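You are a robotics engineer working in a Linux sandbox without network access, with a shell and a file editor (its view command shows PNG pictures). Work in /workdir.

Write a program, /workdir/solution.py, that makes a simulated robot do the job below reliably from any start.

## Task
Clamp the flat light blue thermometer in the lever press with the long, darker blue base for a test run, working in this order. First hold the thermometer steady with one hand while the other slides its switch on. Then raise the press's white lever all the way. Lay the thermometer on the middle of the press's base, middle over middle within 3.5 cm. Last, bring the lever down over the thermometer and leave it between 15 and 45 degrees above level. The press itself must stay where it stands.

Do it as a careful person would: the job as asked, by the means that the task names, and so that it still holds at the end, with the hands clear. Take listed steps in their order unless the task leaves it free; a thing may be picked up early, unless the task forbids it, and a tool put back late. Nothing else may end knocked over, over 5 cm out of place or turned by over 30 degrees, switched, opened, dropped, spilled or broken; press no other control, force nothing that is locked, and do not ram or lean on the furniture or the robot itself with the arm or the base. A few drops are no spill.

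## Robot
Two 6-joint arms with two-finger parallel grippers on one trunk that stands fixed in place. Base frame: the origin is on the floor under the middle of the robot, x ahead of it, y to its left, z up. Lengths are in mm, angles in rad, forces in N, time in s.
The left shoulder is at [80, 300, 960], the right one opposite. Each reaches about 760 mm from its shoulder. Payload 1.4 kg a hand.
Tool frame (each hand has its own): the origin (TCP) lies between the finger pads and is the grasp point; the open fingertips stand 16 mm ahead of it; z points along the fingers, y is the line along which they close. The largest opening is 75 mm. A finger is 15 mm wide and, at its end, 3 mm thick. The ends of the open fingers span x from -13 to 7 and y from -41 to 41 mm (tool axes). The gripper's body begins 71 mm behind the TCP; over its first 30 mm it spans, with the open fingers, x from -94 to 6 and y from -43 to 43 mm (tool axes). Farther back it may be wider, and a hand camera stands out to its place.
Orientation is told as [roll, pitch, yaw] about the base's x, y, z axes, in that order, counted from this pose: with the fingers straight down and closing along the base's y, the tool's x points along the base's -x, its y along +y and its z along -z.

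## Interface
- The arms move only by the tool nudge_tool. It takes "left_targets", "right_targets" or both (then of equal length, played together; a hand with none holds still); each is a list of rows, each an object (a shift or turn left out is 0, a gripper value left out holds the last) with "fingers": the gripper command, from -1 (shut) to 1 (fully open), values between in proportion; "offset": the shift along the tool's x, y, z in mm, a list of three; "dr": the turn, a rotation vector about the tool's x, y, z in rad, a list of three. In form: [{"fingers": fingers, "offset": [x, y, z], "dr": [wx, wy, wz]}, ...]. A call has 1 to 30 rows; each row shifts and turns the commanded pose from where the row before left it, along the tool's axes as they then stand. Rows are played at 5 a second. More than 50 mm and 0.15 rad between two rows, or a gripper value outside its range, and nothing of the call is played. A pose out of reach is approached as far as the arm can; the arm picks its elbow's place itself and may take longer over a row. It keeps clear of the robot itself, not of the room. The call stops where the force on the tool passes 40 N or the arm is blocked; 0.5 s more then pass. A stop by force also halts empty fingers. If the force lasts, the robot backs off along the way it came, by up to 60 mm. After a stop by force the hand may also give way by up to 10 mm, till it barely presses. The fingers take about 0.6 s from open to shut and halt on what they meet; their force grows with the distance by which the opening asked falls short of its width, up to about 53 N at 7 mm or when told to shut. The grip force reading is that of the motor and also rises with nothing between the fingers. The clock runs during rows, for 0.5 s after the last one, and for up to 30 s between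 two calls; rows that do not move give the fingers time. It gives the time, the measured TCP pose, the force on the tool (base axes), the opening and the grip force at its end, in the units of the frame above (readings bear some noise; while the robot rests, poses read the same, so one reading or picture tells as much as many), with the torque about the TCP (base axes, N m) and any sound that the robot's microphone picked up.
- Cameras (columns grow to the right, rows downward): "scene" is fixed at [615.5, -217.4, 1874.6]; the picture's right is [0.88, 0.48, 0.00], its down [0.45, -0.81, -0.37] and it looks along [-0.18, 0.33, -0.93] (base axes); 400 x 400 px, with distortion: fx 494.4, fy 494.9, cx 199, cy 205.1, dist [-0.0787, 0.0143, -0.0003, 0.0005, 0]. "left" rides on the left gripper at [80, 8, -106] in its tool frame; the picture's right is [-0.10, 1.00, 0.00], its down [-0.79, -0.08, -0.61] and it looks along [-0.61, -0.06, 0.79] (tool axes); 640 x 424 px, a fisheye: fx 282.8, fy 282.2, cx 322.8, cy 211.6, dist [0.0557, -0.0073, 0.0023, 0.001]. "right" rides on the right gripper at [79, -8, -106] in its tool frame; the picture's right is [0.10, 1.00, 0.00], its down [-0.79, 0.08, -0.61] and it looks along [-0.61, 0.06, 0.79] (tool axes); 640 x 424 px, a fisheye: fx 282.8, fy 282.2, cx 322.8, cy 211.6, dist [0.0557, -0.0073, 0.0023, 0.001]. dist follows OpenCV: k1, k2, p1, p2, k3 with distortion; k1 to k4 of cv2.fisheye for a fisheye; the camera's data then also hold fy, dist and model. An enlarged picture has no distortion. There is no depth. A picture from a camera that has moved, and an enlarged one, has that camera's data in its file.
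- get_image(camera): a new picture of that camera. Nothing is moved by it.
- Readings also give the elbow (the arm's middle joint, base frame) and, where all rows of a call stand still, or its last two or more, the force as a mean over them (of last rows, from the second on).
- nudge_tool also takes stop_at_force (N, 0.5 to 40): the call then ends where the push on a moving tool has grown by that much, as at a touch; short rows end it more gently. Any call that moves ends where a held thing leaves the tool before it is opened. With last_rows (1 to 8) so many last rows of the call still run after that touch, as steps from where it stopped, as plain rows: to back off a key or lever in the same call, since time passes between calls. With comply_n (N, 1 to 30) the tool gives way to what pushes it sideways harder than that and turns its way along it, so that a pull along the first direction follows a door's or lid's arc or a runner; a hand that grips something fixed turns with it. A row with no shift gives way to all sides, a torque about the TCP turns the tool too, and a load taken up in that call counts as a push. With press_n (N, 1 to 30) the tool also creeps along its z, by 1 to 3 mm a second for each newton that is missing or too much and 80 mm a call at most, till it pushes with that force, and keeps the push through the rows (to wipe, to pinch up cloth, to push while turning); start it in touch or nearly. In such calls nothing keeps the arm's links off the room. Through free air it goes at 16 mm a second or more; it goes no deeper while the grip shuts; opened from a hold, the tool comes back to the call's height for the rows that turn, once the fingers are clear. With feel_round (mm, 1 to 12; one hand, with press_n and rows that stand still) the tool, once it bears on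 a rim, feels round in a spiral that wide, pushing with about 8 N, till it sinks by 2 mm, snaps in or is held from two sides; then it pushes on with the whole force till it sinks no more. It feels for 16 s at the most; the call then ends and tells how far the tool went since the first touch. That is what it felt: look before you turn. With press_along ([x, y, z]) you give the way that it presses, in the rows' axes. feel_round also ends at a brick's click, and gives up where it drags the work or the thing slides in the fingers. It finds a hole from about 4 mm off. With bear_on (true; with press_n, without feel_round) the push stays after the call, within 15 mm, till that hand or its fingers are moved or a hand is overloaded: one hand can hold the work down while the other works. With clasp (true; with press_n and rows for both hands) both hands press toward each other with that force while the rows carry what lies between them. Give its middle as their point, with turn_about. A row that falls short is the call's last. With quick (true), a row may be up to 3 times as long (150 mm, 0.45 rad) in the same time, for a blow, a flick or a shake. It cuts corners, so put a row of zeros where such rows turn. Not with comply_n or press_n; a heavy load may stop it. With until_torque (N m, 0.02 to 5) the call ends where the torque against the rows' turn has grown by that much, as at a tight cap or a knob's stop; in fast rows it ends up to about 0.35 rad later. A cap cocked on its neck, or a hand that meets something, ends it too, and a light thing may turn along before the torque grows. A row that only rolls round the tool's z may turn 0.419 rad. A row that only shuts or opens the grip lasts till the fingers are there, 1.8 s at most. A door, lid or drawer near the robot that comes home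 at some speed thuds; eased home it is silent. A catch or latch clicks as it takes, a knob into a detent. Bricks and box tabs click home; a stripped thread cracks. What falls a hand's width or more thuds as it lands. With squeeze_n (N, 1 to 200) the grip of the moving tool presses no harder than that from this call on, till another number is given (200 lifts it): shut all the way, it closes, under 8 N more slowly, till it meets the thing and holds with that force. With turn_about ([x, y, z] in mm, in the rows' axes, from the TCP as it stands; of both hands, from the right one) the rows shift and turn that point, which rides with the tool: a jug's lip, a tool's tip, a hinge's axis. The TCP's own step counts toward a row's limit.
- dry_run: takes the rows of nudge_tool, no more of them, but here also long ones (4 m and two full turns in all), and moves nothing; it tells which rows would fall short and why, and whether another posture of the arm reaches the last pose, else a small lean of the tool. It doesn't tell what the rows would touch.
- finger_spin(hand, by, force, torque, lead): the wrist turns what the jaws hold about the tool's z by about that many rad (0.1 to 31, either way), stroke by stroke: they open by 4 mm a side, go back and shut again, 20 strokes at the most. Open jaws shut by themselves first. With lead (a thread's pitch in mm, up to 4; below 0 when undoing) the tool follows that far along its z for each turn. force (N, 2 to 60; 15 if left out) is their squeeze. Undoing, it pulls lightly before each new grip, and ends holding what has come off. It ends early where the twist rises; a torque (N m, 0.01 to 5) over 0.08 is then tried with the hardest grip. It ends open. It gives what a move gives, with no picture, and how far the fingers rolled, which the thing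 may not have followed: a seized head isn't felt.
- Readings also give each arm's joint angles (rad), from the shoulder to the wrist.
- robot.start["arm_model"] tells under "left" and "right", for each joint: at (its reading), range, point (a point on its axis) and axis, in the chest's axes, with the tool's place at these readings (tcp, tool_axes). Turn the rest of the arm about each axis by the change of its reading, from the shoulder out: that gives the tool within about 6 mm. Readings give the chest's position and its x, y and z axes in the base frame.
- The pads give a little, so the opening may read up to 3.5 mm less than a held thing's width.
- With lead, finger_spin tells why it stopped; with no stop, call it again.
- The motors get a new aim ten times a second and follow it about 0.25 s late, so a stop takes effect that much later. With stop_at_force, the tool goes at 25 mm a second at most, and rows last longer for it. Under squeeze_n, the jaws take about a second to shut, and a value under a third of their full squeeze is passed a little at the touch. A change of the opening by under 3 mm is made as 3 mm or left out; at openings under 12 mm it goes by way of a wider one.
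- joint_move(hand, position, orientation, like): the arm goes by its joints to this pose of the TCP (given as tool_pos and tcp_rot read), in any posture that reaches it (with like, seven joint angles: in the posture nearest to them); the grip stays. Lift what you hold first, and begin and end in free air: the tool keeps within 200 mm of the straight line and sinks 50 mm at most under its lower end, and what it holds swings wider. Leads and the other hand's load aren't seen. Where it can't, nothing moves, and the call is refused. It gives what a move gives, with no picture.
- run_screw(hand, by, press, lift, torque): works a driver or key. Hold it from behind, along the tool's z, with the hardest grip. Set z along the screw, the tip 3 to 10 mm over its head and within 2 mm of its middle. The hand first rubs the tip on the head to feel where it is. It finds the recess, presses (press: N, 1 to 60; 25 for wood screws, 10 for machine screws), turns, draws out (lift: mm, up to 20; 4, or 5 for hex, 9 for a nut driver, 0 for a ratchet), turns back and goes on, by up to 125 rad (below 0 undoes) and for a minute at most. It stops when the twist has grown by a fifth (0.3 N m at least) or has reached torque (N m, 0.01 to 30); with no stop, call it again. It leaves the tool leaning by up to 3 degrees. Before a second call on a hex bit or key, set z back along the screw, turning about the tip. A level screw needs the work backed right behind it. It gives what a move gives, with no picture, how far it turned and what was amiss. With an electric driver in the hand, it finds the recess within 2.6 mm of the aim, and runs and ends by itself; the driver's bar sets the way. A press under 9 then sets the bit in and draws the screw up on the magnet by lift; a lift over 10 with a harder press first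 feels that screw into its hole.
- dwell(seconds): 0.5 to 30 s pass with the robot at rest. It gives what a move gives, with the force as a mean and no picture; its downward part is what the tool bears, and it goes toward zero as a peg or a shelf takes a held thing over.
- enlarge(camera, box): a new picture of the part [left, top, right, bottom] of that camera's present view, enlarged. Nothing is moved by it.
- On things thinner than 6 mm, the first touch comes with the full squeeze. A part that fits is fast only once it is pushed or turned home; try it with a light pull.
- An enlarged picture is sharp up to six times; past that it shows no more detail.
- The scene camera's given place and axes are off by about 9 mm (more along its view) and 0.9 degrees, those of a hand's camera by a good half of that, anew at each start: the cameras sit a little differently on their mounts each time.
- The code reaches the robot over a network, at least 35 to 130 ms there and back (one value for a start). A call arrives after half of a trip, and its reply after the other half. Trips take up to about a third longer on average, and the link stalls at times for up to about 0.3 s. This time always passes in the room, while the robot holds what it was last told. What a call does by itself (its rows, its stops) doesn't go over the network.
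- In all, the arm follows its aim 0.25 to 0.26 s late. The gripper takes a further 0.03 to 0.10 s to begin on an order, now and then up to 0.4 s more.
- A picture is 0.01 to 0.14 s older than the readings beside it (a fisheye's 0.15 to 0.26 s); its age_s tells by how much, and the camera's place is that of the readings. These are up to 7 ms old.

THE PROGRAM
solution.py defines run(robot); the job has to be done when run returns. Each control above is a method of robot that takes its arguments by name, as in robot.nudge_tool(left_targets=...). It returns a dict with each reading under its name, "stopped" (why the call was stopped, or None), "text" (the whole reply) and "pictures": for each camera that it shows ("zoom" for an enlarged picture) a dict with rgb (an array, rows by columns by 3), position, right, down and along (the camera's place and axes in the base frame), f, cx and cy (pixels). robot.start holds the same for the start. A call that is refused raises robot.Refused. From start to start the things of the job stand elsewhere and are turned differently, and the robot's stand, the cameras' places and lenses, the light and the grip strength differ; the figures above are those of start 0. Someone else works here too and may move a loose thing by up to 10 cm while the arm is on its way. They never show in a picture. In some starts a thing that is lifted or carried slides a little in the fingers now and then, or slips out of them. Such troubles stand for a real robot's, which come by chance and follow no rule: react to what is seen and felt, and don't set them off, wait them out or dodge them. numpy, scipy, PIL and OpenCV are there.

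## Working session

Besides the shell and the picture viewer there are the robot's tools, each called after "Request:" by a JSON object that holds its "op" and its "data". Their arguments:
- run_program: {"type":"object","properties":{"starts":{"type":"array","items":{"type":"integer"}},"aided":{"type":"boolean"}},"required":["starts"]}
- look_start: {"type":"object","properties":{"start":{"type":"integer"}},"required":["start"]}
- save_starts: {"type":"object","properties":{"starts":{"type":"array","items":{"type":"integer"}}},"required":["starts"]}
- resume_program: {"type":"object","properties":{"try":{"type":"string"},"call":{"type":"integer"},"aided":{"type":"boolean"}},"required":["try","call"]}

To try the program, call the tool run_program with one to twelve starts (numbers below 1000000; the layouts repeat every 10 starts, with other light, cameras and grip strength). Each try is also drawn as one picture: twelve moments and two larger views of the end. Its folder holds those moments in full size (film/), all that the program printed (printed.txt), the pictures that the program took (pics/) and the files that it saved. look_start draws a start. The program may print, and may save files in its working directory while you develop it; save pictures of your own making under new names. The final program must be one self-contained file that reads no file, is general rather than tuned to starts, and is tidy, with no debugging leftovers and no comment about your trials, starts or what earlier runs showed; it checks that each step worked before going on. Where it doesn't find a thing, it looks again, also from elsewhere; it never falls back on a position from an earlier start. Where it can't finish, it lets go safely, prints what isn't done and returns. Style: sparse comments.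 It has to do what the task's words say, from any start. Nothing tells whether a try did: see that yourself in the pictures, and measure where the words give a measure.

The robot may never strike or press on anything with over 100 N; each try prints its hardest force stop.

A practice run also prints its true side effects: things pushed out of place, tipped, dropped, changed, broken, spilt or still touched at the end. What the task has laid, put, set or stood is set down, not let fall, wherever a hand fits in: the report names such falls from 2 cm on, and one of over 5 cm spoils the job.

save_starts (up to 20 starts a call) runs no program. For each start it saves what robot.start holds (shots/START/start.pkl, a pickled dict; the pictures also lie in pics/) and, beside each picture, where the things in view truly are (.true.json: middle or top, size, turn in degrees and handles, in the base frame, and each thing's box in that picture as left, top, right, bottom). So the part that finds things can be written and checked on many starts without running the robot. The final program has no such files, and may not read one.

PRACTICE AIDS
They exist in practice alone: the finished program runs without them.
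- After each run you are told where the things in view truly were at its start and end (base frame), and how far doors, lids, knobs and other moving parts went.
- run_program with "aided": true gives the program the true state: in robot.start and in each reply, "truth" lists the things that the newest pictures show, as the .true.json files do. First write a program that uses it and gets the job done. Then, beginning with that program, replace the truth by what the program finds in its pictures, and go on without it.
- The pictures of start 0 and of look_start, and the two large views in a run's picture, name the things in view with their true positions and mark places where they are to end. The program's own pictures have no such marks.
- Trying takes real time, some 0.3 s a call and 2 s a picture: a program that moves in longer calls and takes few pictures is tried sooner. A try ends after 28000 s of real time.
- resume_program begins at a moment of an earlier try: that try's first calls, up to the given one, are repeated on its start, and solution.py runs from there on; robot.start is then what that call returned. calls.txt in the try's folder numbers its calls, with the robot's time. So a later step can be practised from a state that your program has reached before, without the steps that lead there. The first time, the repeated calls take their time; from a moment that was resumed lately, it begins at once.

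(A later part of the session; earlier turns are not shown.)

```bash
cd /workdir; cat > solution.py <<'EOF'
import numpy as np, pickle
def run(robot):
    tr = robot.start['truth']
    print(type(tr), tr if not isinstance(tr, dict) else tr.keys())
    things = tr if isinstance(tr, list) else tr['things']
    c = robot.start['pictures']['scene']
    out = []
    for name, h in (('bath thermometer', 36), ('pill crusher', 60)):
        t = [x for x in things if x['name'] == name][0]
        d = np.array(t['centre']) - c['position']
        u = c['cx'] + c['f'] * d @ c['right'] / (d @ c['along'])
        v = c['cy'] + c['f'] * d @ c['down'] / (d @ c['along'])
        r = robot.enlarge(camera='scene', box=[int(u - h), int(v - h), int(u + h), int(v + h)])
        print(r['text'])
        print({k: (x if k != 'rgb' else x.shape) for k, x in r['pictures']['zoom'].items()})
        out.append(r)
    pickle.dump(out, open('zoom.pkl', 'wb'))
EOF
```

```text
(no output)
```

Request:
{"op": "run_program", "data": {"starts": [4], "aided": true}}

```text
start 4: the program ran to its end; ended at 0 s after 2 calls; force stops 0; side effects: none; picture: runs/002_start4/film.png
truly, at the start (base frame, mm): bath thermometer middle [505.0, -115.0, 891.0], turned -90.0 degrees; bath thermometer switch middle [470.0, -109.0, 907.0], slid to 0.0 (shut 0.0, open 13.0); pill crusher lever middle [490.0, 35.0, 926.0], turned to -0.0 degrees (shut 0.0, open 80.0); pill crusher middle [488.0, 40.0, 910.0], turned -72.0 degrees; brush cup middle [498.0, -480.0, 928.0], turned 0.0 degrees; press-on nail holder middle [628.0, 330.0, 894.0], turned -90.0 degrees; powder brush middle [470.0, -600.0, 888.0], turned 0.0 degrees; comb middle [633.0, -400.0, 883.0], turned -90.0 degrees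; heated hair brush switch middle [648.0, -221.0, 916.0], slid to -0.0 (shut 0.0, open 13.0); powder brush middle [470.0, -635.0, 888.0], turned 0.0 degrees; press-on nail holder middle [683.0, 330.0, 894.0], turned -90.0 degrees; nail lamp start button middle [643.0, 465.0, 968.0], slid to -0.0 (shut 0.0, open 3.0); heat mat middle [648.0, -130.0, 881.0], turned -90.0 degrees; heated hair brush middle [648.0, -130.0, 901.0], turned -90.0 degrees; left vanity bench cupboard door middle [387.0, 430.0, 495.0], turned to 0.0 degrees (shut 0.0, open 94.0); nail lamp middle [673.0, 510.0, 922.0], turned -90.0 degrees
truly, at the end (base frame, mm): bath thermometer middle [505.0, -115.0, 891.0], turned -90.0 degrees; bath thermometer switch middle [470.0, -109.0, 907.0], slid to 0.0 (shut 0.0, open 13.0); pill crusher lever middle [490.0, 35.0, 926.0], turned to -0.0 degrees (shut 0.0, open 80.0); pill crusher middle [488.0, 40.0, 910.0], turned -72.0 degrees; brush cup middle [498.0, -480.0, 928.0], turned 0.0 degrees; press-on nail holder middle [628.0, 330.0, 894.0], turned -90.0 degrees; powder brush middle [470.0, -600.0, 888.0], turned 0.0 degrees; comb middle [633.0, -400.0, 883.0], turned -90.0 degrees; heated hair brush switch middle [648.0, -221.0, 916.0], slid to -0.0 (shut 0.0, open 13.0); powder brush middle [470.0, -635.0, 888.0], turned 0.0 degrees; press-on nail holder middle [683.0, 330.0, 894.0], turned -90.0 degrees; nail lamp start button middle [643.0, 465.0, 968.0], slid to -0.0 (shut 0.0, open 3.0); heat mat middle [648.0, -130.0, 881.0], turned -90.0 degrees; heated hair brush middle [648.0, -130.0, 901.0], turned -90.0 degrees; left vanity bench cupboard door middle [387.0, 430.0, 495.0], turned to 0.0 degrees (shut 0.0, open 94.0); nail lamp middle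 [673.0, 510.0, 922.0], turned -90.0 degrees
truly, parts that move: bath thermometer switch slides from 0 (shut) to 13 (open) mm: 0 at the start, 0 to 0 on the way, 0 at the end; pill crusher lever turns from 0 (shut) to 80 (open) degrees: -0 at the start, -0 to -0 on the way, -0 at the end; heated hair brush switch slides from 0 (shut) to 13 (open) mm: -0 at the start, -0 to -0 on the way, -0 at the end; nail lamp start button slides from 0 (shut) to 3 (open) mm: -0 at the start, -0 to -0 on the way, -0 at the end; left vanity bench cupboard door turns from 0 (shut) to 94 (open) degrees: 0 at the start, 0 to 0 on the way, 0 at the end
me': 'brush cup', 'centre': [498.0, -480.0, 928.0], 'size': [72.0, 68.0, 95.0], 'yaw': 0.0, 'tilt': 0, 'foot_top_z': [880.0, 975.0]}, {'name': 'press-on nail holder', 'centre': [628.0, 330.0, 894.0], 'size': [104.0, 26.0, 28.0], 'yaw': -90.0, 'tilt': 0, 'foot_top_z': [880.0, 908.0]}, {'name': 'powder brush', 'centre': [470.0, -600.0, 888.0], 'size': [22.0, 22.0, 158.0], 'yaw': 0.0, 'tilt': 87, 'foot_top_z': [872.0, 903.0]}, {'name': 'comb', 'centre': [633.0, -400.0, 883.0], 'size': [170.0, 36.0, 6.0], 'yaw': -90.0, 'tilt': 2, 'foot_top_z': [879.0, 886.0]}, {'name': 'heated hair brush switch', 'centre': [648.0, -221.0, 916.0], 'handles': [[648.0, -221.0, 918.0]], 'moves': 'slides', 'axis': [0.0, 1.0, 0.0], 'now': -0.0, 'shut_open': [0.0, 13.0]}, {'name': 'powder brush', 'centre': [470.0, -635.0, 888.0], 'size': [22.0, 22.0, 158.0], 'yaw': 0.0, 'tilt': 87, 'foot_top_z': [872.0, 903.0]}, {'name': 'press-on nail holder', 'centre': [683.0, 330.0, 894.0], 'size': [104.0, 26.0, 28.0], 'yaw': -90.0, 'tilt': 0, 'foot_top_z': [880.0, 908.0]}, {'name': 'nail lamp start button', 'centre': [643.0, 465.0, 968.0], 'handles': [[643.0, 465.0, 971.0]], 'moves':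 'slides', 'axis': [0.0, 0.0, -1.0], 'now': -0.0, 'shut_open': [0.0, 3.0]}, {'name': 'heat mat', 'centre': [648.0, -130.0, 881.0], 'size': [300.0, 90.0, 3.0], 'yaw': -90.0, 'tilt': 0, 'foot_top_z': [880.0, 883.0]}, {'name': 'heated hair brush', 'centre': [648.0, -130.0, 901.0], 'size': [270.0, 58.0, 36.0], 'yaw': -90.0, 'tilt': 0, 'foot_top_z': [883.0, 919.0]}, {'name': 'left vanity bench cupboard door', 'centre': [387.0, 430.0, 495.0], 'handles': [[340.0, 236.0, 716.0]], 'moves': 'turns', 'axis': [0.0, 0.0, -1.0], 'pivot': [378.0, 661.0, 494.0], 'now': 0.0, 'shut_open': [0.0, 94.0]}, {'name': 'nail lamp', 'centre': [673.0, 510.0, 922.0], 'size': [170.0, 120.0, 85.0], 'yaw': -90.0, 'tilt': 0, 'foot_top_z': [880.0, 965.0]}]
5.53 times; it has an f, cx and cy of its own
{'position': array([  78.5,   13.5, 1826.4]), 'right': array([-0.0544, -0.9985,  0.    ]), 'down': array([-0.9124,  0.0497, -0.4063]), 'along': array([ 0.4057, -0.0221, -0.9138]), 'f': 2575.7, 'cx': -60.8, 'cy': 239.3, 'age_s': 0.053, 'rgb': (400, 400, 3)}
3.32 times; it has an f, cx and cy of its own
{'position': array([  78.5,   13.5, 1826.4]), 'right': array([-0.0544, -0.9985,  0.    ]), 'down': array([-0.9124,  0.0497, -0.4063]), 'along': array([ 0.4057, -0.0221, -0.9138]), 'f': 1546.5, 'cx': 276.8, 'cy': 200.2, 'age_s': 0.103, 'rgb': (400, 400, 3)}
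```

```bash
cd /workdir; ls -R runs | head -40; python3 -c "
import cv2,glob,numpy as np
f=sorted(glob.glob('runs/002_start4/pics/*zoom*.png'));print(f)
m=np.hstack([cv2.resize(cv2.imread(x),None,fx=2,fy=2,interpolation=cv2.INTER_CUBIC) for x in f]);cv2.imwrite('/tmp/a.png',m)"
```

```text
runs:
002_start4

runs/002_start4:
calls.txt
film
film.png
pics
printed.txt
solution.py
zoom.pkl

runs/002_start4/film:
00_0s.png
01_0s.png
02_0s.png
03_0s.png
04_0s.png
05_0s.png
06_0s.png
07_0s.png
08_0s.png
09_0s.png
10_0s.png
11_0s.png

runs/002_start4/pics:
000_left.json
000_left.png
000_right.json
000_right.png
000_scene.json
000_scene.png
001_zoom.json
001_zoom.png
002_zoom.json
002_zoom.png
['runs/002_start4/pics/001_zoom.png', 'runs/002_start4/pics/002_zoom.png']
```

View /tmp/a.png

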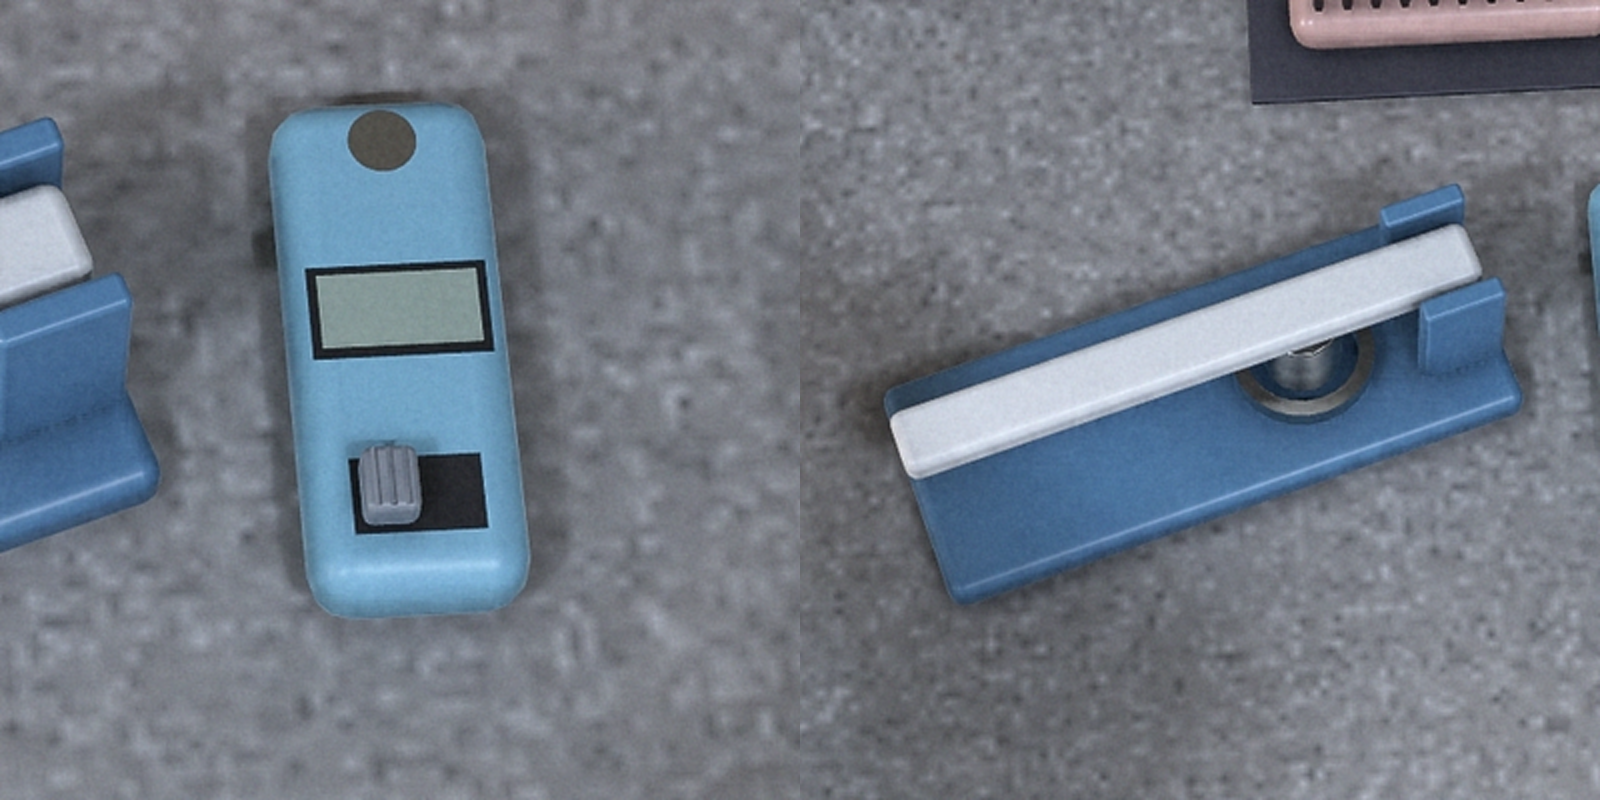

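View /workdir/runs/002_start4/film.png

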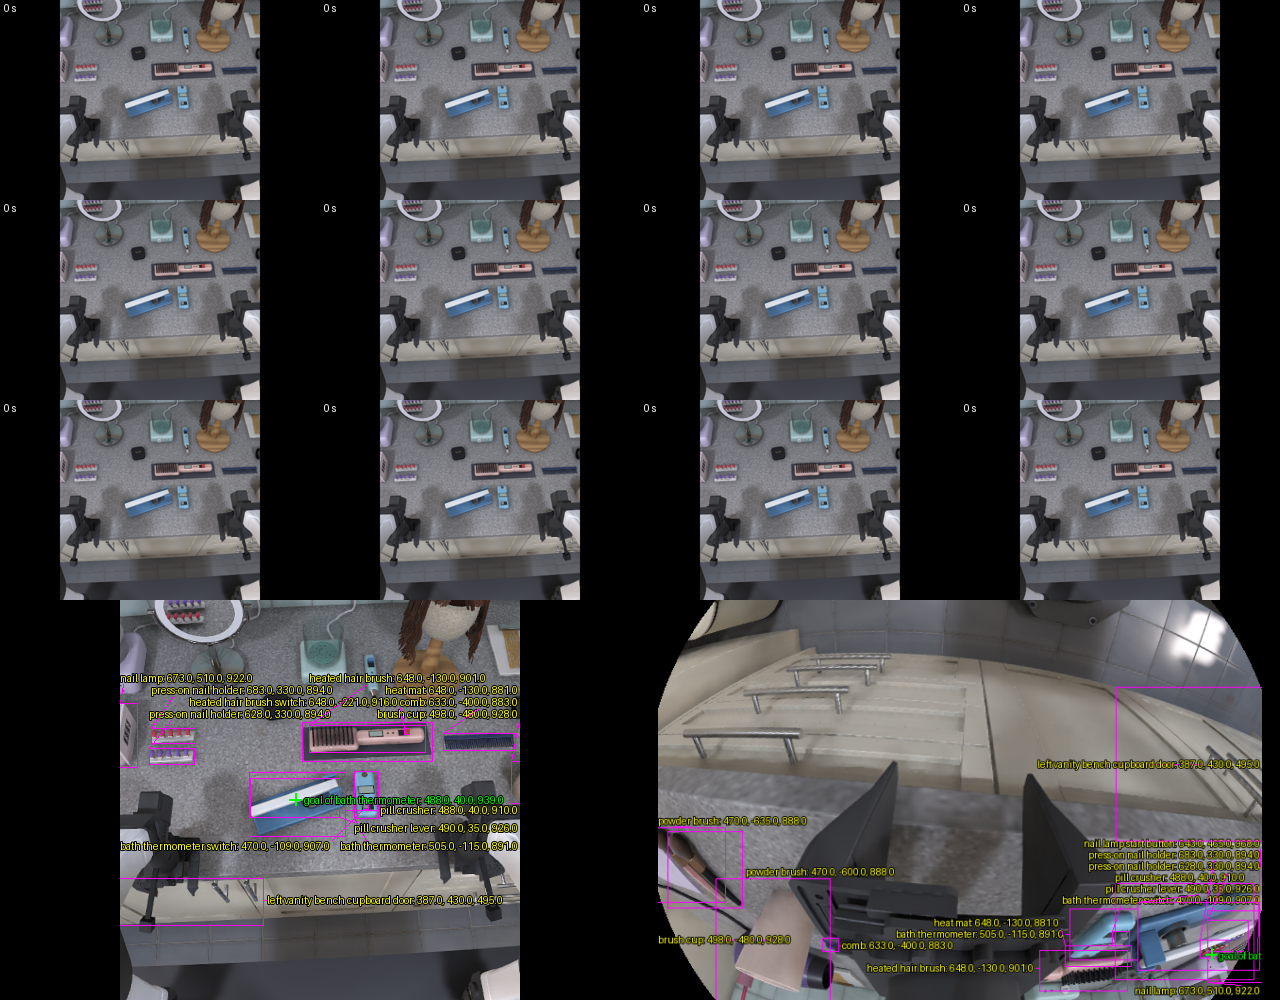

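```bash
cd /workdir; python3 -c "
import cv2
print(cv2.imread('runs/002_start4/film/00_0s.png').shape)
import pickle, json
for s in (0,3,7):
    d=pickle.load(open(f'shots/{s}/start.pkl','rb'))
    for k in ('left','right'):
        p=d['pictures'][k]; print(s,k,p['position'],p['right'],p['down'],p['along'],p['f'],p['cx'],p['cy'],p['dist'], d[k+'_tool_pos'], d[k+'_tcp_rot'])
for s in range(10):
    d=json.load(open(f'shots/{s}/pics/000_scene.true.json'))
    print(s,[(t['name'],t['centre']) for t in d['things'] if t['name'] in ('heat mat','left vanity bench cupboard door','comb')])
"; cat runs/002_start4/calls.txt
```

```text
(400, 640, 3)
0 left [ 225.   309.4 1000.2] [ 0.0968  0.9953 -0.0058] [ 0.793  -0.0735  0.6047] [ 0.6015 -0.0632 -0.7964] 282.8 322.8 211.6 [ 0.0557 -0.0073  0.0023  0.001 ] [302.9, 300.7, 892.6] [-0.004, 0.01, 0.0]
0 right [ 224.8 -308.9  992.1] [-0.1099  0.994  -0.0054] [0.7925 0.0908 0.603 ] [ 0.5998  0.062  -0.7977] 282.8 322.8 211.6 [ 0.0557 -0.0073  0.0023  0.001 ] [303.0, -300.1, 884.2] [-0.005, 0.011, 0.01]
3 left [317.9 307.8 991.6] [ 0.1074  0.9942 -0.0058] [ 0.7837 -0.081   0.6158] [ 0.6118 -0.0707 -0.7879] 282.8 322.8 211.6 [ 0.0557 -0.0073  0.0023  0.001 ] [397.6, 297.9, 885.1] [-0.005, -0.004, -0.011]
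3 right [ 317.5 -308.4  991.6] [-0.1033  0.9946  0.0046] [0.7883 0.0791 0.6102] [ 0.6066  0.0666 -0.7922] 282.8 322.8 211.6 [ 0.0557 -0.0073  0.0023  0.001 ] [396.2, -299.0, 884.2] [0.005, 0.003, 0.005]
7 left [225.3 308.3 991.7] [0.1068 0.9942 0.0079] [ 0.7878 -0.0895  0.6093] [ 0.6065 -0.0588 -0.7929] 282.8 322.8 211.6 [ 0.0557 -0.0073  0.0023  0.001 ] [305.2, 299.8, 884.8] [0.007, 0.002, -0.011]
7 right [ 228.1 -307.6  990.4] [-0.1024  0.9948  0.0065] [0.7816 0.0764 0.6191] [ 0.6154  0.0685 -0.7852] 282.8 322.8 211.6 [ 0.0557 -0.0073  0.0023  0.001 ] [307.9, -298.9, 884.4] [0.005, -0.009, 0.006]
0 [('comb', [683.0, -450.0, 883.0]), ('heat mat', [698.0, -180.0, 881.0]), ('left vanity bench cupboard door', [437.0, 380.0, 495.0])]
1 [('comb', [683.0, -400.0, 883.0]), ('heat mat', [698.0, -130.0, 881.0]), ('left vanity bench cupboard door', [437.0, 430.0, 495.0])]
2 [('comb', [633.0, -400.0, 883.0]), ('heat mat', [648.0, -130.0, 881.0]), ('left vanity bench cupboard door', [387.0, 430.0, 495.0])]
3 [('heat mat', [748.0, -230.0, 881.0]), ('comb', [733.0, -500.0, 883.0]), ('left vanity bench cupboard door', [487.0, 330.0, 495.0])]
4 [('comb', [633.0, -400.0, 883.0]), ('heat mat', [648.0, -130.0, 881.0]), ('left vanity bench cupboard door', [387.0, 430.0, 495.0])]
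5 [('comb', [633.0, -400.0, 883.0]), ('heat mat', [648.0, -130.0, 881.0]), ('left vanity bench cupboard door', [387.0, 430.0, 495.0])]
6 [('heat mat', [698.0, -230.0, 881.0]), ('left vanity bench cupboard door', [437.0, 330.0, 495.0]), ('comb', [683.0, -500.0, 883.0])]
7 [('comb', [683.0, -450.0, 883.0]), ('heat mat', [698.0, -180.0, 881.0]), ('left vanity bench cupboard door', [437.0, 380.0, 495.0])]
8 [('comb', [733.0, -450.0, 883.0]), ('heat mat', [748.0, -180.0, 881.0]), ('left vanity bench cupboard door', [487.0, 380.0, 495.0])]
9 [('heat mat', [648.0, -230.0, 881.0]), ('comb', [633.0, -500.0, 883.0]), ('left vanity bench cupboard door', [387.0, 330.0, 495.0])]
1 0.1 s enlarge
2 0.1 s enlarge
```

```bash
mkdir -p /workdir/dev; cd /workdir/dev; cat > lib0.py <<'EOF'
import numpy as np, cv2, pickle, time
from scipy.spatial.transform import Rotation as Rot
np.set_printoptions(precision=1, suppress=True, linewidth=200)
DOWN = np.diag([-1.0, 1.0, -1.0])
UP = np.array([0, 0, 1.0])
def unit(v):
    v = np.asarray(v, float); return v / np.linalg.norm(v)
def rot(v):
    return cv2.Rodrigues(np.asarray(v, float))[0]
def rvec(R):
    return Rot.from_matrix(R).as_rotvec()
def from_rpy(a):
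    return Rot.from_euler('xyz', a).as_matrix() @ DOWN
def to_rpy(R):
    return Rot.from_matrix(R @ DOWN).as_euler('xyz')
def frame(z, y):
    z = unit(z); y = unit(np.asarray(y, float) - z * np.dot(y, z))
    return np.column_stack([np.cross(y, z), y, z])
def ori(yaw, lean, spin=0):
    """degrees: heading of lean, lean from vertical, spin about tool z"""
    y, l, s = np.radians([yaw, lean, spin])
    return rot([0, 0, y]) @ rot([0, -l, 0]) @ DOWN @ rot([0, 0, s])
J = [0, 1, 3, 4, 5, 6]
class Kin:
    def __init__(s, start, side):
        m = start['arm_model'][side]
        c = np.array(start['chest position']); A = np.array(start['chest axes']).T
        s.q0 = np.array(m['at'])[J]; s.lim = np.array(m['range'])[J]
        s.pt = np.array(m['point'])[J] @ A.T + c
        s.ax = np.array([unit(A @ a) for a in np.array(m['axis'])[J]])
        s.p = A @ np.array(m['tcp']) + c
        s.R = Rot.from_matrix(A @ np.array(m['tool_axes']).T).as_matrix()
    def fk(s, q):
        R = np.eye(3); t = np.zeros(3); P = []; A = []
        for i in range(6):
            P.append(R @ s.pt[i] + t); A.append(R @ s.ax[i])
            R = rot(A[-1] * (q[i] - s.q0[i])) @ R
            t = P[-1] - R @ s.pt[i]
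        return R @ s.p + t, R @ s.R, np.array(P), np.array(A)
    def ik(s, p, R, q=None):
        q = (s.q0 if q is None else q).copy()
        for _ in range(60):
            pp, RR, P, A = s.fk(q)
            e = np.r_[p - pp, 200 * rvec(R @ RR.T)]
            if np.linalg.norm(e) < 0.3: return q
            Jm = np.vstack([np.cross(A, pp - P).T, 200 * A.T])
            dq = Jm.T @ np.linalg.solve(Jm @ Jm.T + 25 * np.eye(6), e)
            q = np.clip(q + dq * min(1, 0.4 / np.abs(dq).max()), s.lim[:, 0], s.lim[:, 1])
        return None
class Bot:
    def __init__(s, robot):
        s.r = robot; s.last = robot.start; s.log = []
        s.kin = {h: Kin(robot.start, h) for h in ('left', 'right')}
        s.cmd = {h: s.pose(h) for h in ('left', 'right')}
    def pose(s, h):
        return np.array(s.last[h + '_tool_pos']), from_rpy(s.last[h + '_tcp_rot'])
    def took(s, r, tag=''):
        s.last = {**s.last, **r}; s.log.append((tag, r)); return r
    def rows(s, h, way, step=40, turn=0.12, fingers=None):
        p, R = s.cmd[h]; rows = []
        for p1, R1 in way:
            p1 = np.array(p1, float)
            w = rvec(R.T @ R1)
            n = int(max(1, np.ceil(np.linalg.norm(p1 - p) / step), np.ceil(np.linalg.norm(w) / turn)))
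            d = (p1 - p) / n
            for i in range(n):
                rows.append({'offset': (R.T @ d).tolist(), 'dr': (w / n).tolist()})
                R = R @ rot(w / n)
            p = p1
        if fingers is not None: rows[0]['fingers'] = fingers
        s.cmd[h] = (p, R)
        return rows
    def go(s, h, p, R=None, step=40, turn=0.12, fingers=None, tag='', **kw):
        return s.path(h, [(p, s.cmd[h][1] if R is None else R)], step, turn, fingers, tag, **kw)
    def path(s, h, way, step=40, turn=0.12, fingers=None, tag='', **kw):
        rows = s.rows(h, way, step, turn, fingers)
        for i in range(0, len(rows), 30):
            r = s.took(s.r.nudge_tool(**{h + '_targets': rows[i:i + 30]}, **kw), tag)
            if r['stopped']: break
        s.show(h, tag); return r
    def grip(s, h, f, n=4, tag='grip', **kw):
        r = s.took(s.r.nudge_tool(**{h + '_targets': [{'fingers': f}] * n}, **kw), tag); s.show(h, tag); return r
    def show(s, h, tag=''):
        p, R = s.pose(h); L = s.last
        print(f"{L['t']:6.1f} {h[0]} {tag:10s} p{p} e{p - s.cmd[h][0]} a{np.degrees(rvec(R @ s.cmd[h][1].T))} F{np.array(L[h + '_ft_force'])} g{L[h + '_finger_gap']} {L[h + '_grasp_force']}", L.get('stopped') or '')
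    def pic(s, c, tag=''):
        return s.took(s.r.get_image(camera=c), tag)['pictures'][c]
    def truth(s, name):
        for tag, r in reversed([('', s.r.start)] + s.log):
            for t in r.get('truth') or []:
                if t['name'] == name: return t
    def save(s):
        pickle.dump([('start', s.r.start)] + s.log, open('log.pkl', 'wb'))
EOF
cat > e1.py <<'EOF'
def run(robot):
    b = Bot(robot)
    try:
        r = b.go('left', [330, 300, 1050], ori(0, 0)); print(r['text']); print(r.keys(), r.get('pictures', {}).keys())
        b.go('right', [330, -300, 1050], ori(0, 0))
        for i in range(2): b.go('left', b.cmd['left'][0], tag='zero')
        for i in range(4): b.go('left', b.cmd['left'][0] + [0, -3, 0], tag='y-3')
        for i in range(4): b.go('left', b.cmd['left'][0] + [3, 0, 0], tag='x+3')
        for i in range(4): b.go('left', b.cmd['left'][0] + [0, 0, 3], tag='z+3')
        for i in range(4): b.go('left', b.cmd['left'][0] + [0, 0, -3], tag='z-3')
        b.go('left', [420, 60, 1080], ori(-30, 10)); 
        b.go('right', [400, -150, 1100], frame([0.45, 0.75, -0.3], [-0.5, 0.3, 1]))
        r = b.pic('right'); b.pic('left'); b.pic('scene')
        print(b.last['text'])
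        print(robot.dry_run(right_targets=[{'offset': [0, 0, 400]}])['text'])
    finally:
        b.save()
EOF
cat lib0.py e1.py > ../solution.py
python3 - <<'EOF'
exec(open('/workdir/dev/lib0.py').read())
st=pickle.load(open('/workdir/shots/4/start.pkl','rb'))
k={h:Kin(st,h) for h in ('left','right')}
np.set_printoptions(precision=2)
print(k['left'].ik([420,60,1080],ori(-30,10)))
R=frame([0.45, 0.75, -0.3], [-0.5, 0.3, 1]);print(R,k['right'].ik([400,-150,1100],R))
R=frame([0.45, 0.75, -0.3], [0.5, -0.3, -1]);print(R,k['right'].ik([400,-150,1100],R))
EOF
```

```text
None
[[-0.82 -0.31  0.49]
 [ 0.29  0.51  0.81]
 [-0.5   0.81 -0.32]] [ 0.01 -0.15  1.98  0.32  0.63  0.53]
[[ 0.82  0.31  0.49]
 [-0.29 -0.51  0.81]
 [ 0.5  -0.81 -0.32]] None
```

```bash
cd /workdir/dev; cat >> lib0.py <<'EOF'
CAMP = {'left': np.array([80., 8, -106]), 'right': np.array([79., -8, -106])}
def look(b, h, eye, at):
    """tool pose that puts the camera at eye, looking at 'at'; best joint margin over camera roll"""
    z = unit(np.array(at, float) - eye); best = None
    a = unit([-0.61, 0, 0.79]); C = frame(a, [0, 1, 0])
    for s in np.radians(np.arange(0, 360, 15)):
        R = frame(z, np.cross(z, [0.01, 0.02, 1])) @ rot([0, 0, s]) @ C.T
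        p = eye - R @ CAMP[h]
        q = b.kin[h].ik(p, R)
        if q is None: continue
        m = np.min(np.minimum(q - b.kin[h].lim[:, 0], b.kin[h].lim[:, 1] - q))
        if best is None or m > best[0]: best = (m, p, R, q)
    return best
EOF
python3 - <<'EOF'
exec(open('/workdir/dev/lib0.py').read())
st=pickle.load(open('/workdir/shots/4/start.pkl','rb'))
class R_: start=st
b=Bot(R_)
np.set_printoptions(precision=2)
print(b.kin['left'].ik([350,100,1000],ori(0,0)))
print(look(b,'right',np.array([350,-200,1080.]),[350,100,1080]))
print(look(b,'right',np.array([300,-130,960.]),[488,20,920]))
print(look(b,'left',np.array([300,100,960.]),[488,20,920]))
EOF
```

```text
[0.54 0.48 1.15 1.51 1.57 0.54]
(np.float64(0.9779857830551988), array([ 344.14,  -67.82, 1074.11]), array([[ 0.39, -0.87,  0.3 ],
       [-0.61,  0.  ,  0.79],
       [-0.69, -0.49, -0.53]]), array([ 0.53, -0.3 ,  2.  ,  0.55,  1.01, -1.02]))
(np.float64(1.0518283745957482), array([396.72, -42.2 , 938.13]), array([[-0.69, -0.57,  0.44],
       [-0.3 ,  0.78,  0.55],
       [-0.66,  0.25, -0.71]]), array([0.55, 0.14, 2.  , 0.26, 1.33, 0.11]))
(np.float64(1.1619739289107598), array([416.42,  42.39, 931.23]), array([[-0.61,  0.42,  0.67],
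       [ 0.47,  0.88, -0.13],
       [-0.64,  0.23, -0.73]]), array([0.76, 0.26, 1.85, 0.37, 1.94, 0.09]))
```

```bash
cd /workdir/dev; cat > e1.py <<'EOF'
def run(robot):
    b = Bot(robot)
    try:
        r = b.go('left', [320, 300, 1000], ori(0, 0)); print(r['text']); print(r.keys(), r.get('pictures', {}).keys())
        b.go('right', [320, -300, 1000], ori(0, 0))
        for i in range(2): b.go('left', b.cmd['left'][0], tag='zero')
        for i in range(4): b.go('left', b.cmd['left'][0] + [0, -3, 0], tag='y-3')
        for i in range(4): b.go('left', b.cmd['left'][0] + [3, 0, 0], tag='x+3')
        for i in range(4): b.go('left', b.cmd['left'][0] + [0, 0, 3], tag='z+3')
        for i in range(4): b.go('left', b.cmd['left'][0] + [0, 0, -3], tag='z-3')
        b.go('left', [340, 110, 980], ori(0, 0)); 
        _, p, R, q = look(b, 'right', np.array([340, -200, 1060.]), [340, 110, 1060])
        b.go('right', p, R)
        b.pic('right', 'side'); b.pic('left'); b.pic('scene')
        b.go('left', [340, 110, 980], ori(-80, 0), fingers=-1);  b.pic('right', 'back')
        b.pic('left', 'shut')
        b.go('left', [320, 300, 1000], ori(0, 0), fingers=1)
        _, p, R, q = look(b, 'right', np.array([320, -60, 950.]), [488, 20, 920])
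        b.go('right', p + [0, 0, 70], R); b.go('right', p + [0, 0, 10], R);  b.pic('right', 'press')
        b.took(robot.enlarge(camera='right', box=[200, 100, 500, 300]), 'z')
        print(robot.dry_run(right_targets=[{'offset': [0, 0, 400]}]))
    finally:
        b.save()
EOF
cat lib0.py e1.py > ../solution.py
```

```text
(no output)
```

Request:
{"op": "run_program", "data": {"starts": [4], "aided": true}}

```text
start 4: the program ran to its end; ended at 32 s after 34 calls; force stops 0; side effects: none; picture: runs/003_start4/film.png
truly, at the start (base frame, mm): bath thermometer middle [505.0, -115.0, 891.0], turned -90.0 degrees; bath thermometer switch middle [470.0, -109.0, 907.0], slid to 0.0 (shut 0.0, open 13.0); pill crusher lever middle [490.0, 35.0, 926.0], turned to -0.0 degrees (shut 0.0, open 80.0); pill crusher middle [488.0, 40.0, 910.0], turned -72.0 degrees; brush cup middle [498.0, -480.0, 928.0], turned 0.0 degrees; press-on nail holder middle [628.0, 330.0, 894.0], turned -90.0 degrees; powder brush middle [470.0, -600.0, 888.0], turned 0.0 degrees; comb middle [633.0, -400.0, 883.0], turned -90.0 degrees; heated hair brush switch middle [648.0, -221.0, 916.0], slid to -0.0 (shut 0.0, open 13.0); powder brush middle [470.0, -635.0, 888.0], turned 0.0 degrees; press-on nail holder middle [683.0, 330.0, 894.0], turned -90.0 degrees; nail lamp start button middle [643.0, 465.0, 968.0], slid to -0.0 (shut 0.0, open 3.0); heat mat middle [648.0, -130.0, 881.0], turned -90.0 degrees; heated hair brush middle [648.0, -130.0, 901.0], turned -90.0 degrees; left vanity bench cupboard door middle [387.0, 430.0, 495.0], turned to 0.0 degrees (shut 0.0, open 94.0); nail lamp middle [673.0, 510.0, 922.0], turned -90.0 degrees
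truly, at the end (base frame, mm): bath thermometer middle [505.0, -115.0, 891.0], turned -90.0 degrees; bath thermometer switch middle [470.0, -109.0, 907.0], slid to 0.0 (shut 0.0, open 13.0); pill crusher lever middle [490.0, 35.0, 926.0], turned to -0.0 degrees (shut 0.0, open 80.0); pill crusher middle [488.0, 40.0, 910.0], turned -72.0 degrees; heated hair brush middle [648.0, -130.0, 901.0], turned -90.0 degrees; heat mat middle [648.0, -130.0, 881.0], turned -90.0 degrees; heated hair brush switch middle [648.0, -221.0, 916.0], slid to -0.0 (shut 0.0, open 13.0); press-on nail holder middle [628.0, 330.0, 894.0], turned -90.0 degrees; powder compact lid middle [753.0, 80.0, 895.0], turned to -0.0 degrees (shut 0.0, open 125.0); powder compact middle [753.0, 80.0, 885.0], turned -82.0 degrees; nail lamp start button middle [643.0, 465.0, 968.0], slid to -0.0 (shut 0.0, open 3.0); felt bit middle [748.0, -160.0, 893.0], turned to -0.0 degrees (shut 0.0, open 360.0); press-on nail holder middle [683.0, 330.0, 894.0], turned -90.0 degrees; brush washer start button middle [813.0, -25.0, 903.0], slid to -0.0 (shut 0.0, open 3.0); nail lamp middle [673.0, 510.0, 922.0], turned -90.0 degrees; nail buffer middle [837.0, -160.0, 893.0], turned 0.0 degrees
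truly, parts that move: bath thermometer switch slides from 0 (shut) to 13 (open) mm: 0 at the start, 0 to 0 on the way, 0 at the end; pill crusher lever turns from 0 (shut) to 80 (open) degrees: -0 at the start, -0 to -0 on the way, -0 at the end; heated hair brush switch slides from 0 (shut) to 13 (open) mm: -0 at the start, -0 to -0 on the way, -0 at the end; nail lamp start button slides from 0 (shut) to 3 (open) mm: -0 at the start, -0 to -0 on the way, -0 at the end; left vanity bench cupboard door turns from 0 (shut) to 94 (open) degrees: 0 at the start, 0 to 0 on the way, 0 at the end; powder compact lid turns from 0 (shut) to 125 (open) degrees: -0 at the start, -0 to -0 on the way, -0 at the end; felt bit turns from 0 (shut) to 360 (open) degrees: -0 at the start, -0 to -0 on the way, -0 at the end; brush washer start button slides from 0 (shut) to 3 (open) mm: -0 at the start, -0 to -0 on the way, -0 at the end
entre': [470.0, -109.0, 907.0], 'handles': [[470.0, -109.0, 909.0]], 'moves': 'slides', 'axis': [0.0, -1.0, 0.0], 'now': 0.0, 'shut_open': [0.0, 13.0]}, {'name': 'pill crusher lever', 'centre': [490.0, 35.0, 926.0], 'handles': [[464.0, 116.0, 930.0]], 'moves': 'turns', 'axis': [0.95, 0.3, 0.0], 'pivot': [514.0, -41.0, 930.0], 'now': -0.0, 'shut_open': [0.0, 80.0]}, {'name': 'pill crusher', 'centre': [488.0, 40.0, 910.0], 'size': [200.0, 80.0, 60.0], 'yaw': -72.0, 'tilt': 0, 'foot_top_z': [880.0, 940.0]}, {'name': 'heated hair brush', 'centre': [648.0, -130.0, 901.0], 'size': [270.0, 58.0, 36.0], 'yaw': -90.0, 'tilt': 0, 'foot_top_z': [883.0, 919.0]}, {'name': 'heat mat', 'centre': [648.0, -130.0, 881.0], 'size': [300.0, 90.0, 3.0], 'yaw': -90.0, 'tilt': 0, 'foot_top_z': [880.0, 883.0]}, {'name': 'heated hair brush switch', 'centre': [648.0, -221.0, 916.0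], 'handles': [[648.0, -221.0, 918.0]], 'moves': 'slides', 'axis': [0.0, 1.0, 0.0], 'now': -0.0, 'shut_open': [0.0, 13.0]}, {'name': 'press-on nail holder', 'centre': [628.0, 330.0, 894.0], 'size': [104.0, 26.0, 28.0], 'yaw': -90.0, 'tilt': 0, 'foot_top_z': [880.0, 908.0]}, {'name': 'powder compact lid', 'centre': [753.0, 80.0, 895.0], 'handles': [[720.0, 75.0, 895.0]], 'moves': 'turns', 'axis': [-0.14, 0.99, 0.0], 'pivot': [786.0, 85.0, 891.0], 'now': -0.0, 'shut_open': [0.0, 125.0]}, {'name': 'powder compact', 'centre': [753.0, 80.0, 885.0], 'size': [66.0, 66.0, 11.0], 'yaw': -82.0, 'tilt': 0, 'foot_top_z': [880.0, 891.0]}, {'name': 'nail lamp start button', 'centre': [643.0, 465.0, 968.0], 'handles': [[643.0, 465.0, 971.0]], 'moves': 'slides', 'axis': [0.0, 0.0, -1.0], 'now': -0.0, 'shut_open': [0.0, 3.0]}, {'name': 'felt bit', 'centre': [748.0, -160.0, 893.0], 'moves': 'turns', 'axis': [1.0, 0.0, 0.0], 'pivot': [767.0, -160.0, 893.0], 'now': -0.0, 'shut_open': [0.0, 360.0]}, {'name': 'press-on nail holder', 'centre': [683.0, 330.0, 894.0], 'size': [104.0, 26.0, 28.0], 'yaw': -90.0, 'tilt': 0, 'foot_top_z': [880.0, 908.0]}, {'name': 'brush washer start button', 'centre': [813.0, -25.0, 903.0], 'handles': [[810.0, -25.0, 903.0]], 'moves': 'slides', 'axis': [1.0, 0.0, 0.0], 'now': -0.0, 'shut_open': [0.0, 3.0]}, {'name': 'nail lamp', 'centre': [673.0, 510.0, 922.0], 'size': [170.0, 120.0, 85.0], 'yaw': -90.0, 'tilt': 0, 'foot_top_z': [880.0, 965.0]}, {'name': 'nail buffer', 'centre': [837.0, -160.0, 893.0], 'size': [115.0, 26.0, 26.0], 'yaw': 0.0, 'tilt': 0, 'foot_top_z': [880.0, 906.0]}], 'pictures': {}}
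```

```bash
cd /workdir/runs/003_start4; cut -c1-260 printed.txt | grep -v '^left_\|^right_' ; ls pics | grep png; python3 -c "
import cv2,glob,numpy as np,pickle
L=pickle.load(open('log.pkl','rb'))
ims=[cv2.resize(np.array(p['rgb'])[:,:,::-1],(640,424)) for t,r in L[1:] for k,p in r.get('pictures',{}).items()]
print(len(ims))
ims=[ims[i] for i in (0,1,3,4,5,6)]
cv2.imwrite('/tmp/a.png',np.vstack([np.hstack(ims[i:i+2]) for i in (0,2,4)]))"
```

```text
   1.1 l            p[320.1 300.8 999.3] e[ 0.1  0.8 -0.7] a[ 0.2 -0.3 -0.1] F[-5.3 -0.6 -3.2] g74.9 0.1 
t: 1.1
left joints allow a turn about the tool's z of: [2.094, -2.094]
chest position: [0.1, -0.2, 959.9]
chest axes: [[1.0, 0.0, 0.0], [0.0, 1.0, 0.0], [0.0, 0.0, 1.0]]
dict_keys(['stopped', 'text', 't', 'left_tool_pos', 'left_tcp_rot', 'left_ft_force', 'left_ft_torque', 'left_finger_gap', 'left_grasp_force', 'left_joint angles', 'left_elbow', 'right_tool_pos', 'right_tcp_rot', 'right_ft_force', 'right_ft_torque', 'right_fing
   2.4 r            p[ 321.3 -300.5  998.7] e[ 1.3 -0.5 -1.3] a[ 0.2  0.1 -0. ] F[-1.9 -0.5 -2.9] g74.9 0.1 
   3.1 l zero       p[320.3 300.9 999.4] e[ 0.3  0.9 -0.6] a[ 0.2 -0.3 -0.1] F[-4.2  0.1 -2.1] g74.9 0.0 
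   3.9 l zero       p[320.4 300.9 999.5] e[ 0.4  0.9 -0.5] a[ 0.2 -0.3 -0.1] F[-3.7  0.1 -1.8] g74.9 0.0 
   4.6 l y-3        p[319.8 299.2 999.4] e[-0.2  2.2 -0.6] a[ 0.2 -0.2 -0.1] F[-1.2  1.1 -0.2] g74.9 0.1 
   5.3 l y-3        p[319.6 295.9 999.9] e[-0.4  1.9 -0.1] a[ 0.1 -0.1 -0.1] F[-3.4  0.6 -1.7] g74.9 0.0 
   6.1 l y-3        p[319.4 293.  999.9] e[-0.6  2.  -0.1] a[ 0.1 -0.2 -0.2] F[-2.6  0.1 -0.5] g74.9 0.2 
   6.8 l y-3        p[319.5 290.5 999.9] e[-0.5  2.5 -0.1] a[ 0.1 -0.2 -0.1] F[-2.7  0.9 -1.2] g74.9 0.1 
   7.6 l x+3        p[321.1 290.3 999.8] e[-1.9  2.3 -0.2] a[ 0.1 -0.2 -0.2] F[-4.   2.  -2.8] g74.9 0.0 
   8.3 l x+3        p[324.8 289.8 999.9] e[-1.2  1.8 -0.1] a[ 0.1 -0.3 -0.2] F[-4.   0.4 -2.1] g74.9 0.0 
   9.0 l x+3        p[328.1 289.9 999.9] e[-0.9  1.9 -0.1] a[ 0.1 -0.3 -0.1] F[-4.   0.  -2.9] g74.9 0.0 
   9.8 l x+3        p[331.4 289.9 999.6] e[-0.6  1.9 -0.4] a[ 0.1 -0.3 -0.1] F[-3.4  0.4 -2.1] g74.9 0.1 
  10.5 l z+3        p[ 331.8  289.9 1003.4] e[-0.2  1.9  0.4] a[ 0.1 -0.4 -0.1] F[-4.   0.3 -3.1] g74.9 0.0 
  11.2 l z+3        p[ 332.3  289.8 1006.1] e[0.3 1.8 0.1] a[ 0.1 -0.4  0. ] F[1.1 0.7 0.5] g74.9 0.0 
  12.0 l z+3        p[ 331.5  289.7 1009. ] e[-0.5  1.7  0. ] a[ 0.1 -0.2  0. ] F[-3.1 -0.6 -2.1] g74.9 0.0 
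  12.7 l z+3        p[ 331.7  289.6 1011.5] e[-0.3  1.6 -0.5] a[ 0.1 -0.4  0. ] F[-3.8 -0.4 -2.6] g74.9 0.0 
  13.5 l z-3        p[ 332.   289.6 1011.4] e[0.  1.6 2.4] a[ 0.1 -0.5  0. ] F[-1.2 -0.5 -0.2] g74.9 0.0 
  14.2 l z-3        p[ 331.9  289.6 1008.9] e[-0.1  1.6  2.9] a[ 0.1 -0.4  0. ] F[1.8 0.3 2.4] g74.9 0.0 
  14.9 l z-3        p[ 331.8  289.4 1005.2] e[-0.2  1.4  2.2] a[ 0.1 -0.2  0. ] F[1.2 0.2 1.7] g74.9 0.1 
  15.7 l z-3        p[ 331.6  289.5 1002. ] e[-0.4  1.5  2. ] a[ 0.1 -0.1  0. ] F[1.  0.6 1.5] g74.9 0.1 
  17.2 l            p[339.8 112.  980.5] e[-0.2  2.   0.5] a[-0.4 -0.2 -0.2] F[-6.   3.9 -3.6] g74.9 0.1 
  21.3 r            p[ 334.7  -69.7 1057.3] e[ 0.6 -1.9  3.2] a[ 0.1 -0.4 -0.5] F[-2.2 -1.2  2.3] g74.9 0.1 
  24.4 l            p[340.7 111.6 977.3] e[ 0.7  1.6 -2.7] a[0.2 0.6 0.5] F[ 6.1 -4.6  2.7] g0.0 42.1 
  27.5 l            p[321.5 300.4 999.9] e[ 1.5  0.4 -0.1] a[ 0.   0.3 -0.4] F[ 0.2 -0.8 -0.4] g74.6 0.1 
  30.5 r            p[432.8   3.4 999.8] e[-1.4 -0.2  1.1] a[ 0.4 -0.4  0.5] F[-3.8 -3.7 -2.4] g74.9 0.0 
  31.5 r            p[433.6   4.4 945.8] e[-0.6  0.8  7.1] a[ 0.4 -0.5  0.5] F[ 0.  -1.1  3. ] g74.9 0.1 
{'stopped': None, 'text': 'right hand would fall short: row 1 (row 1: the arm is stretched; short by 121.0 mm and 0.0 rad; no clear posture reaches the last pose from here)', 'right hand would fall short': 'row 1 (row 1: the arm is stretched; short by 121.0 mm
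000_left.png
000_right.png
000_scene.png
027_right.png
028_left.png
029_scene.png
031_right.png
032_left.png
037_right.png
038_zoom.png
7
```

View /tmp/a.png

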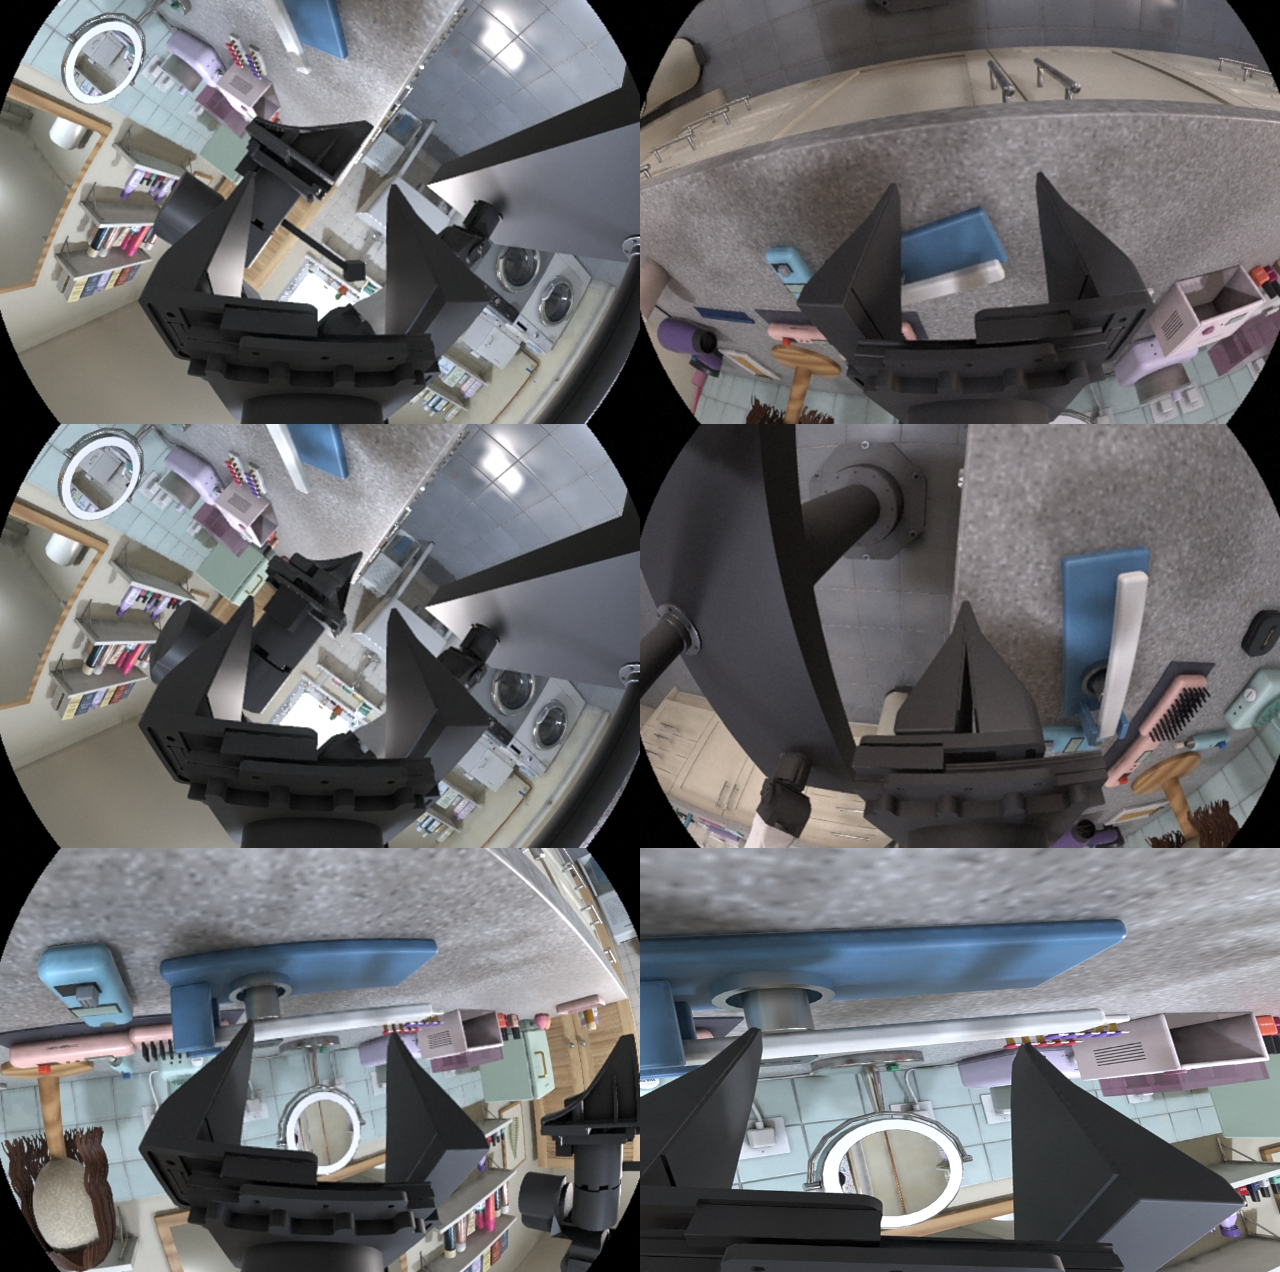

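```bash
cd /workdir/runs/003_start4; python3 -c "
import cv2,numpy as np
a=cv2.imread('pics/027_right.png')[90:310,140:400]; b=cv2.imread('pics/031_right.png')[90:310,140:400]; c=cv2.imread('pics/037_right.png')[60:280,20:280]; d=cv2.imread('pics/037_right.png')[60:280,200:460]
g=lambda x,ga:cv2.resize((255*(x/255.)**ga).astype('uint8'),None,fx=2.6,fy=2.6,interpolation=cv2.INTER_CUBIC)
cv2.imwrite('/tmp/a.png',np.vstack([np.hstack([g(a,.55),g(b,.55)]),np.hstack([g(d[::-1,::-1],.9),g(c[::-1,::-1],.9)])]))"
```

```text
(no output)
```

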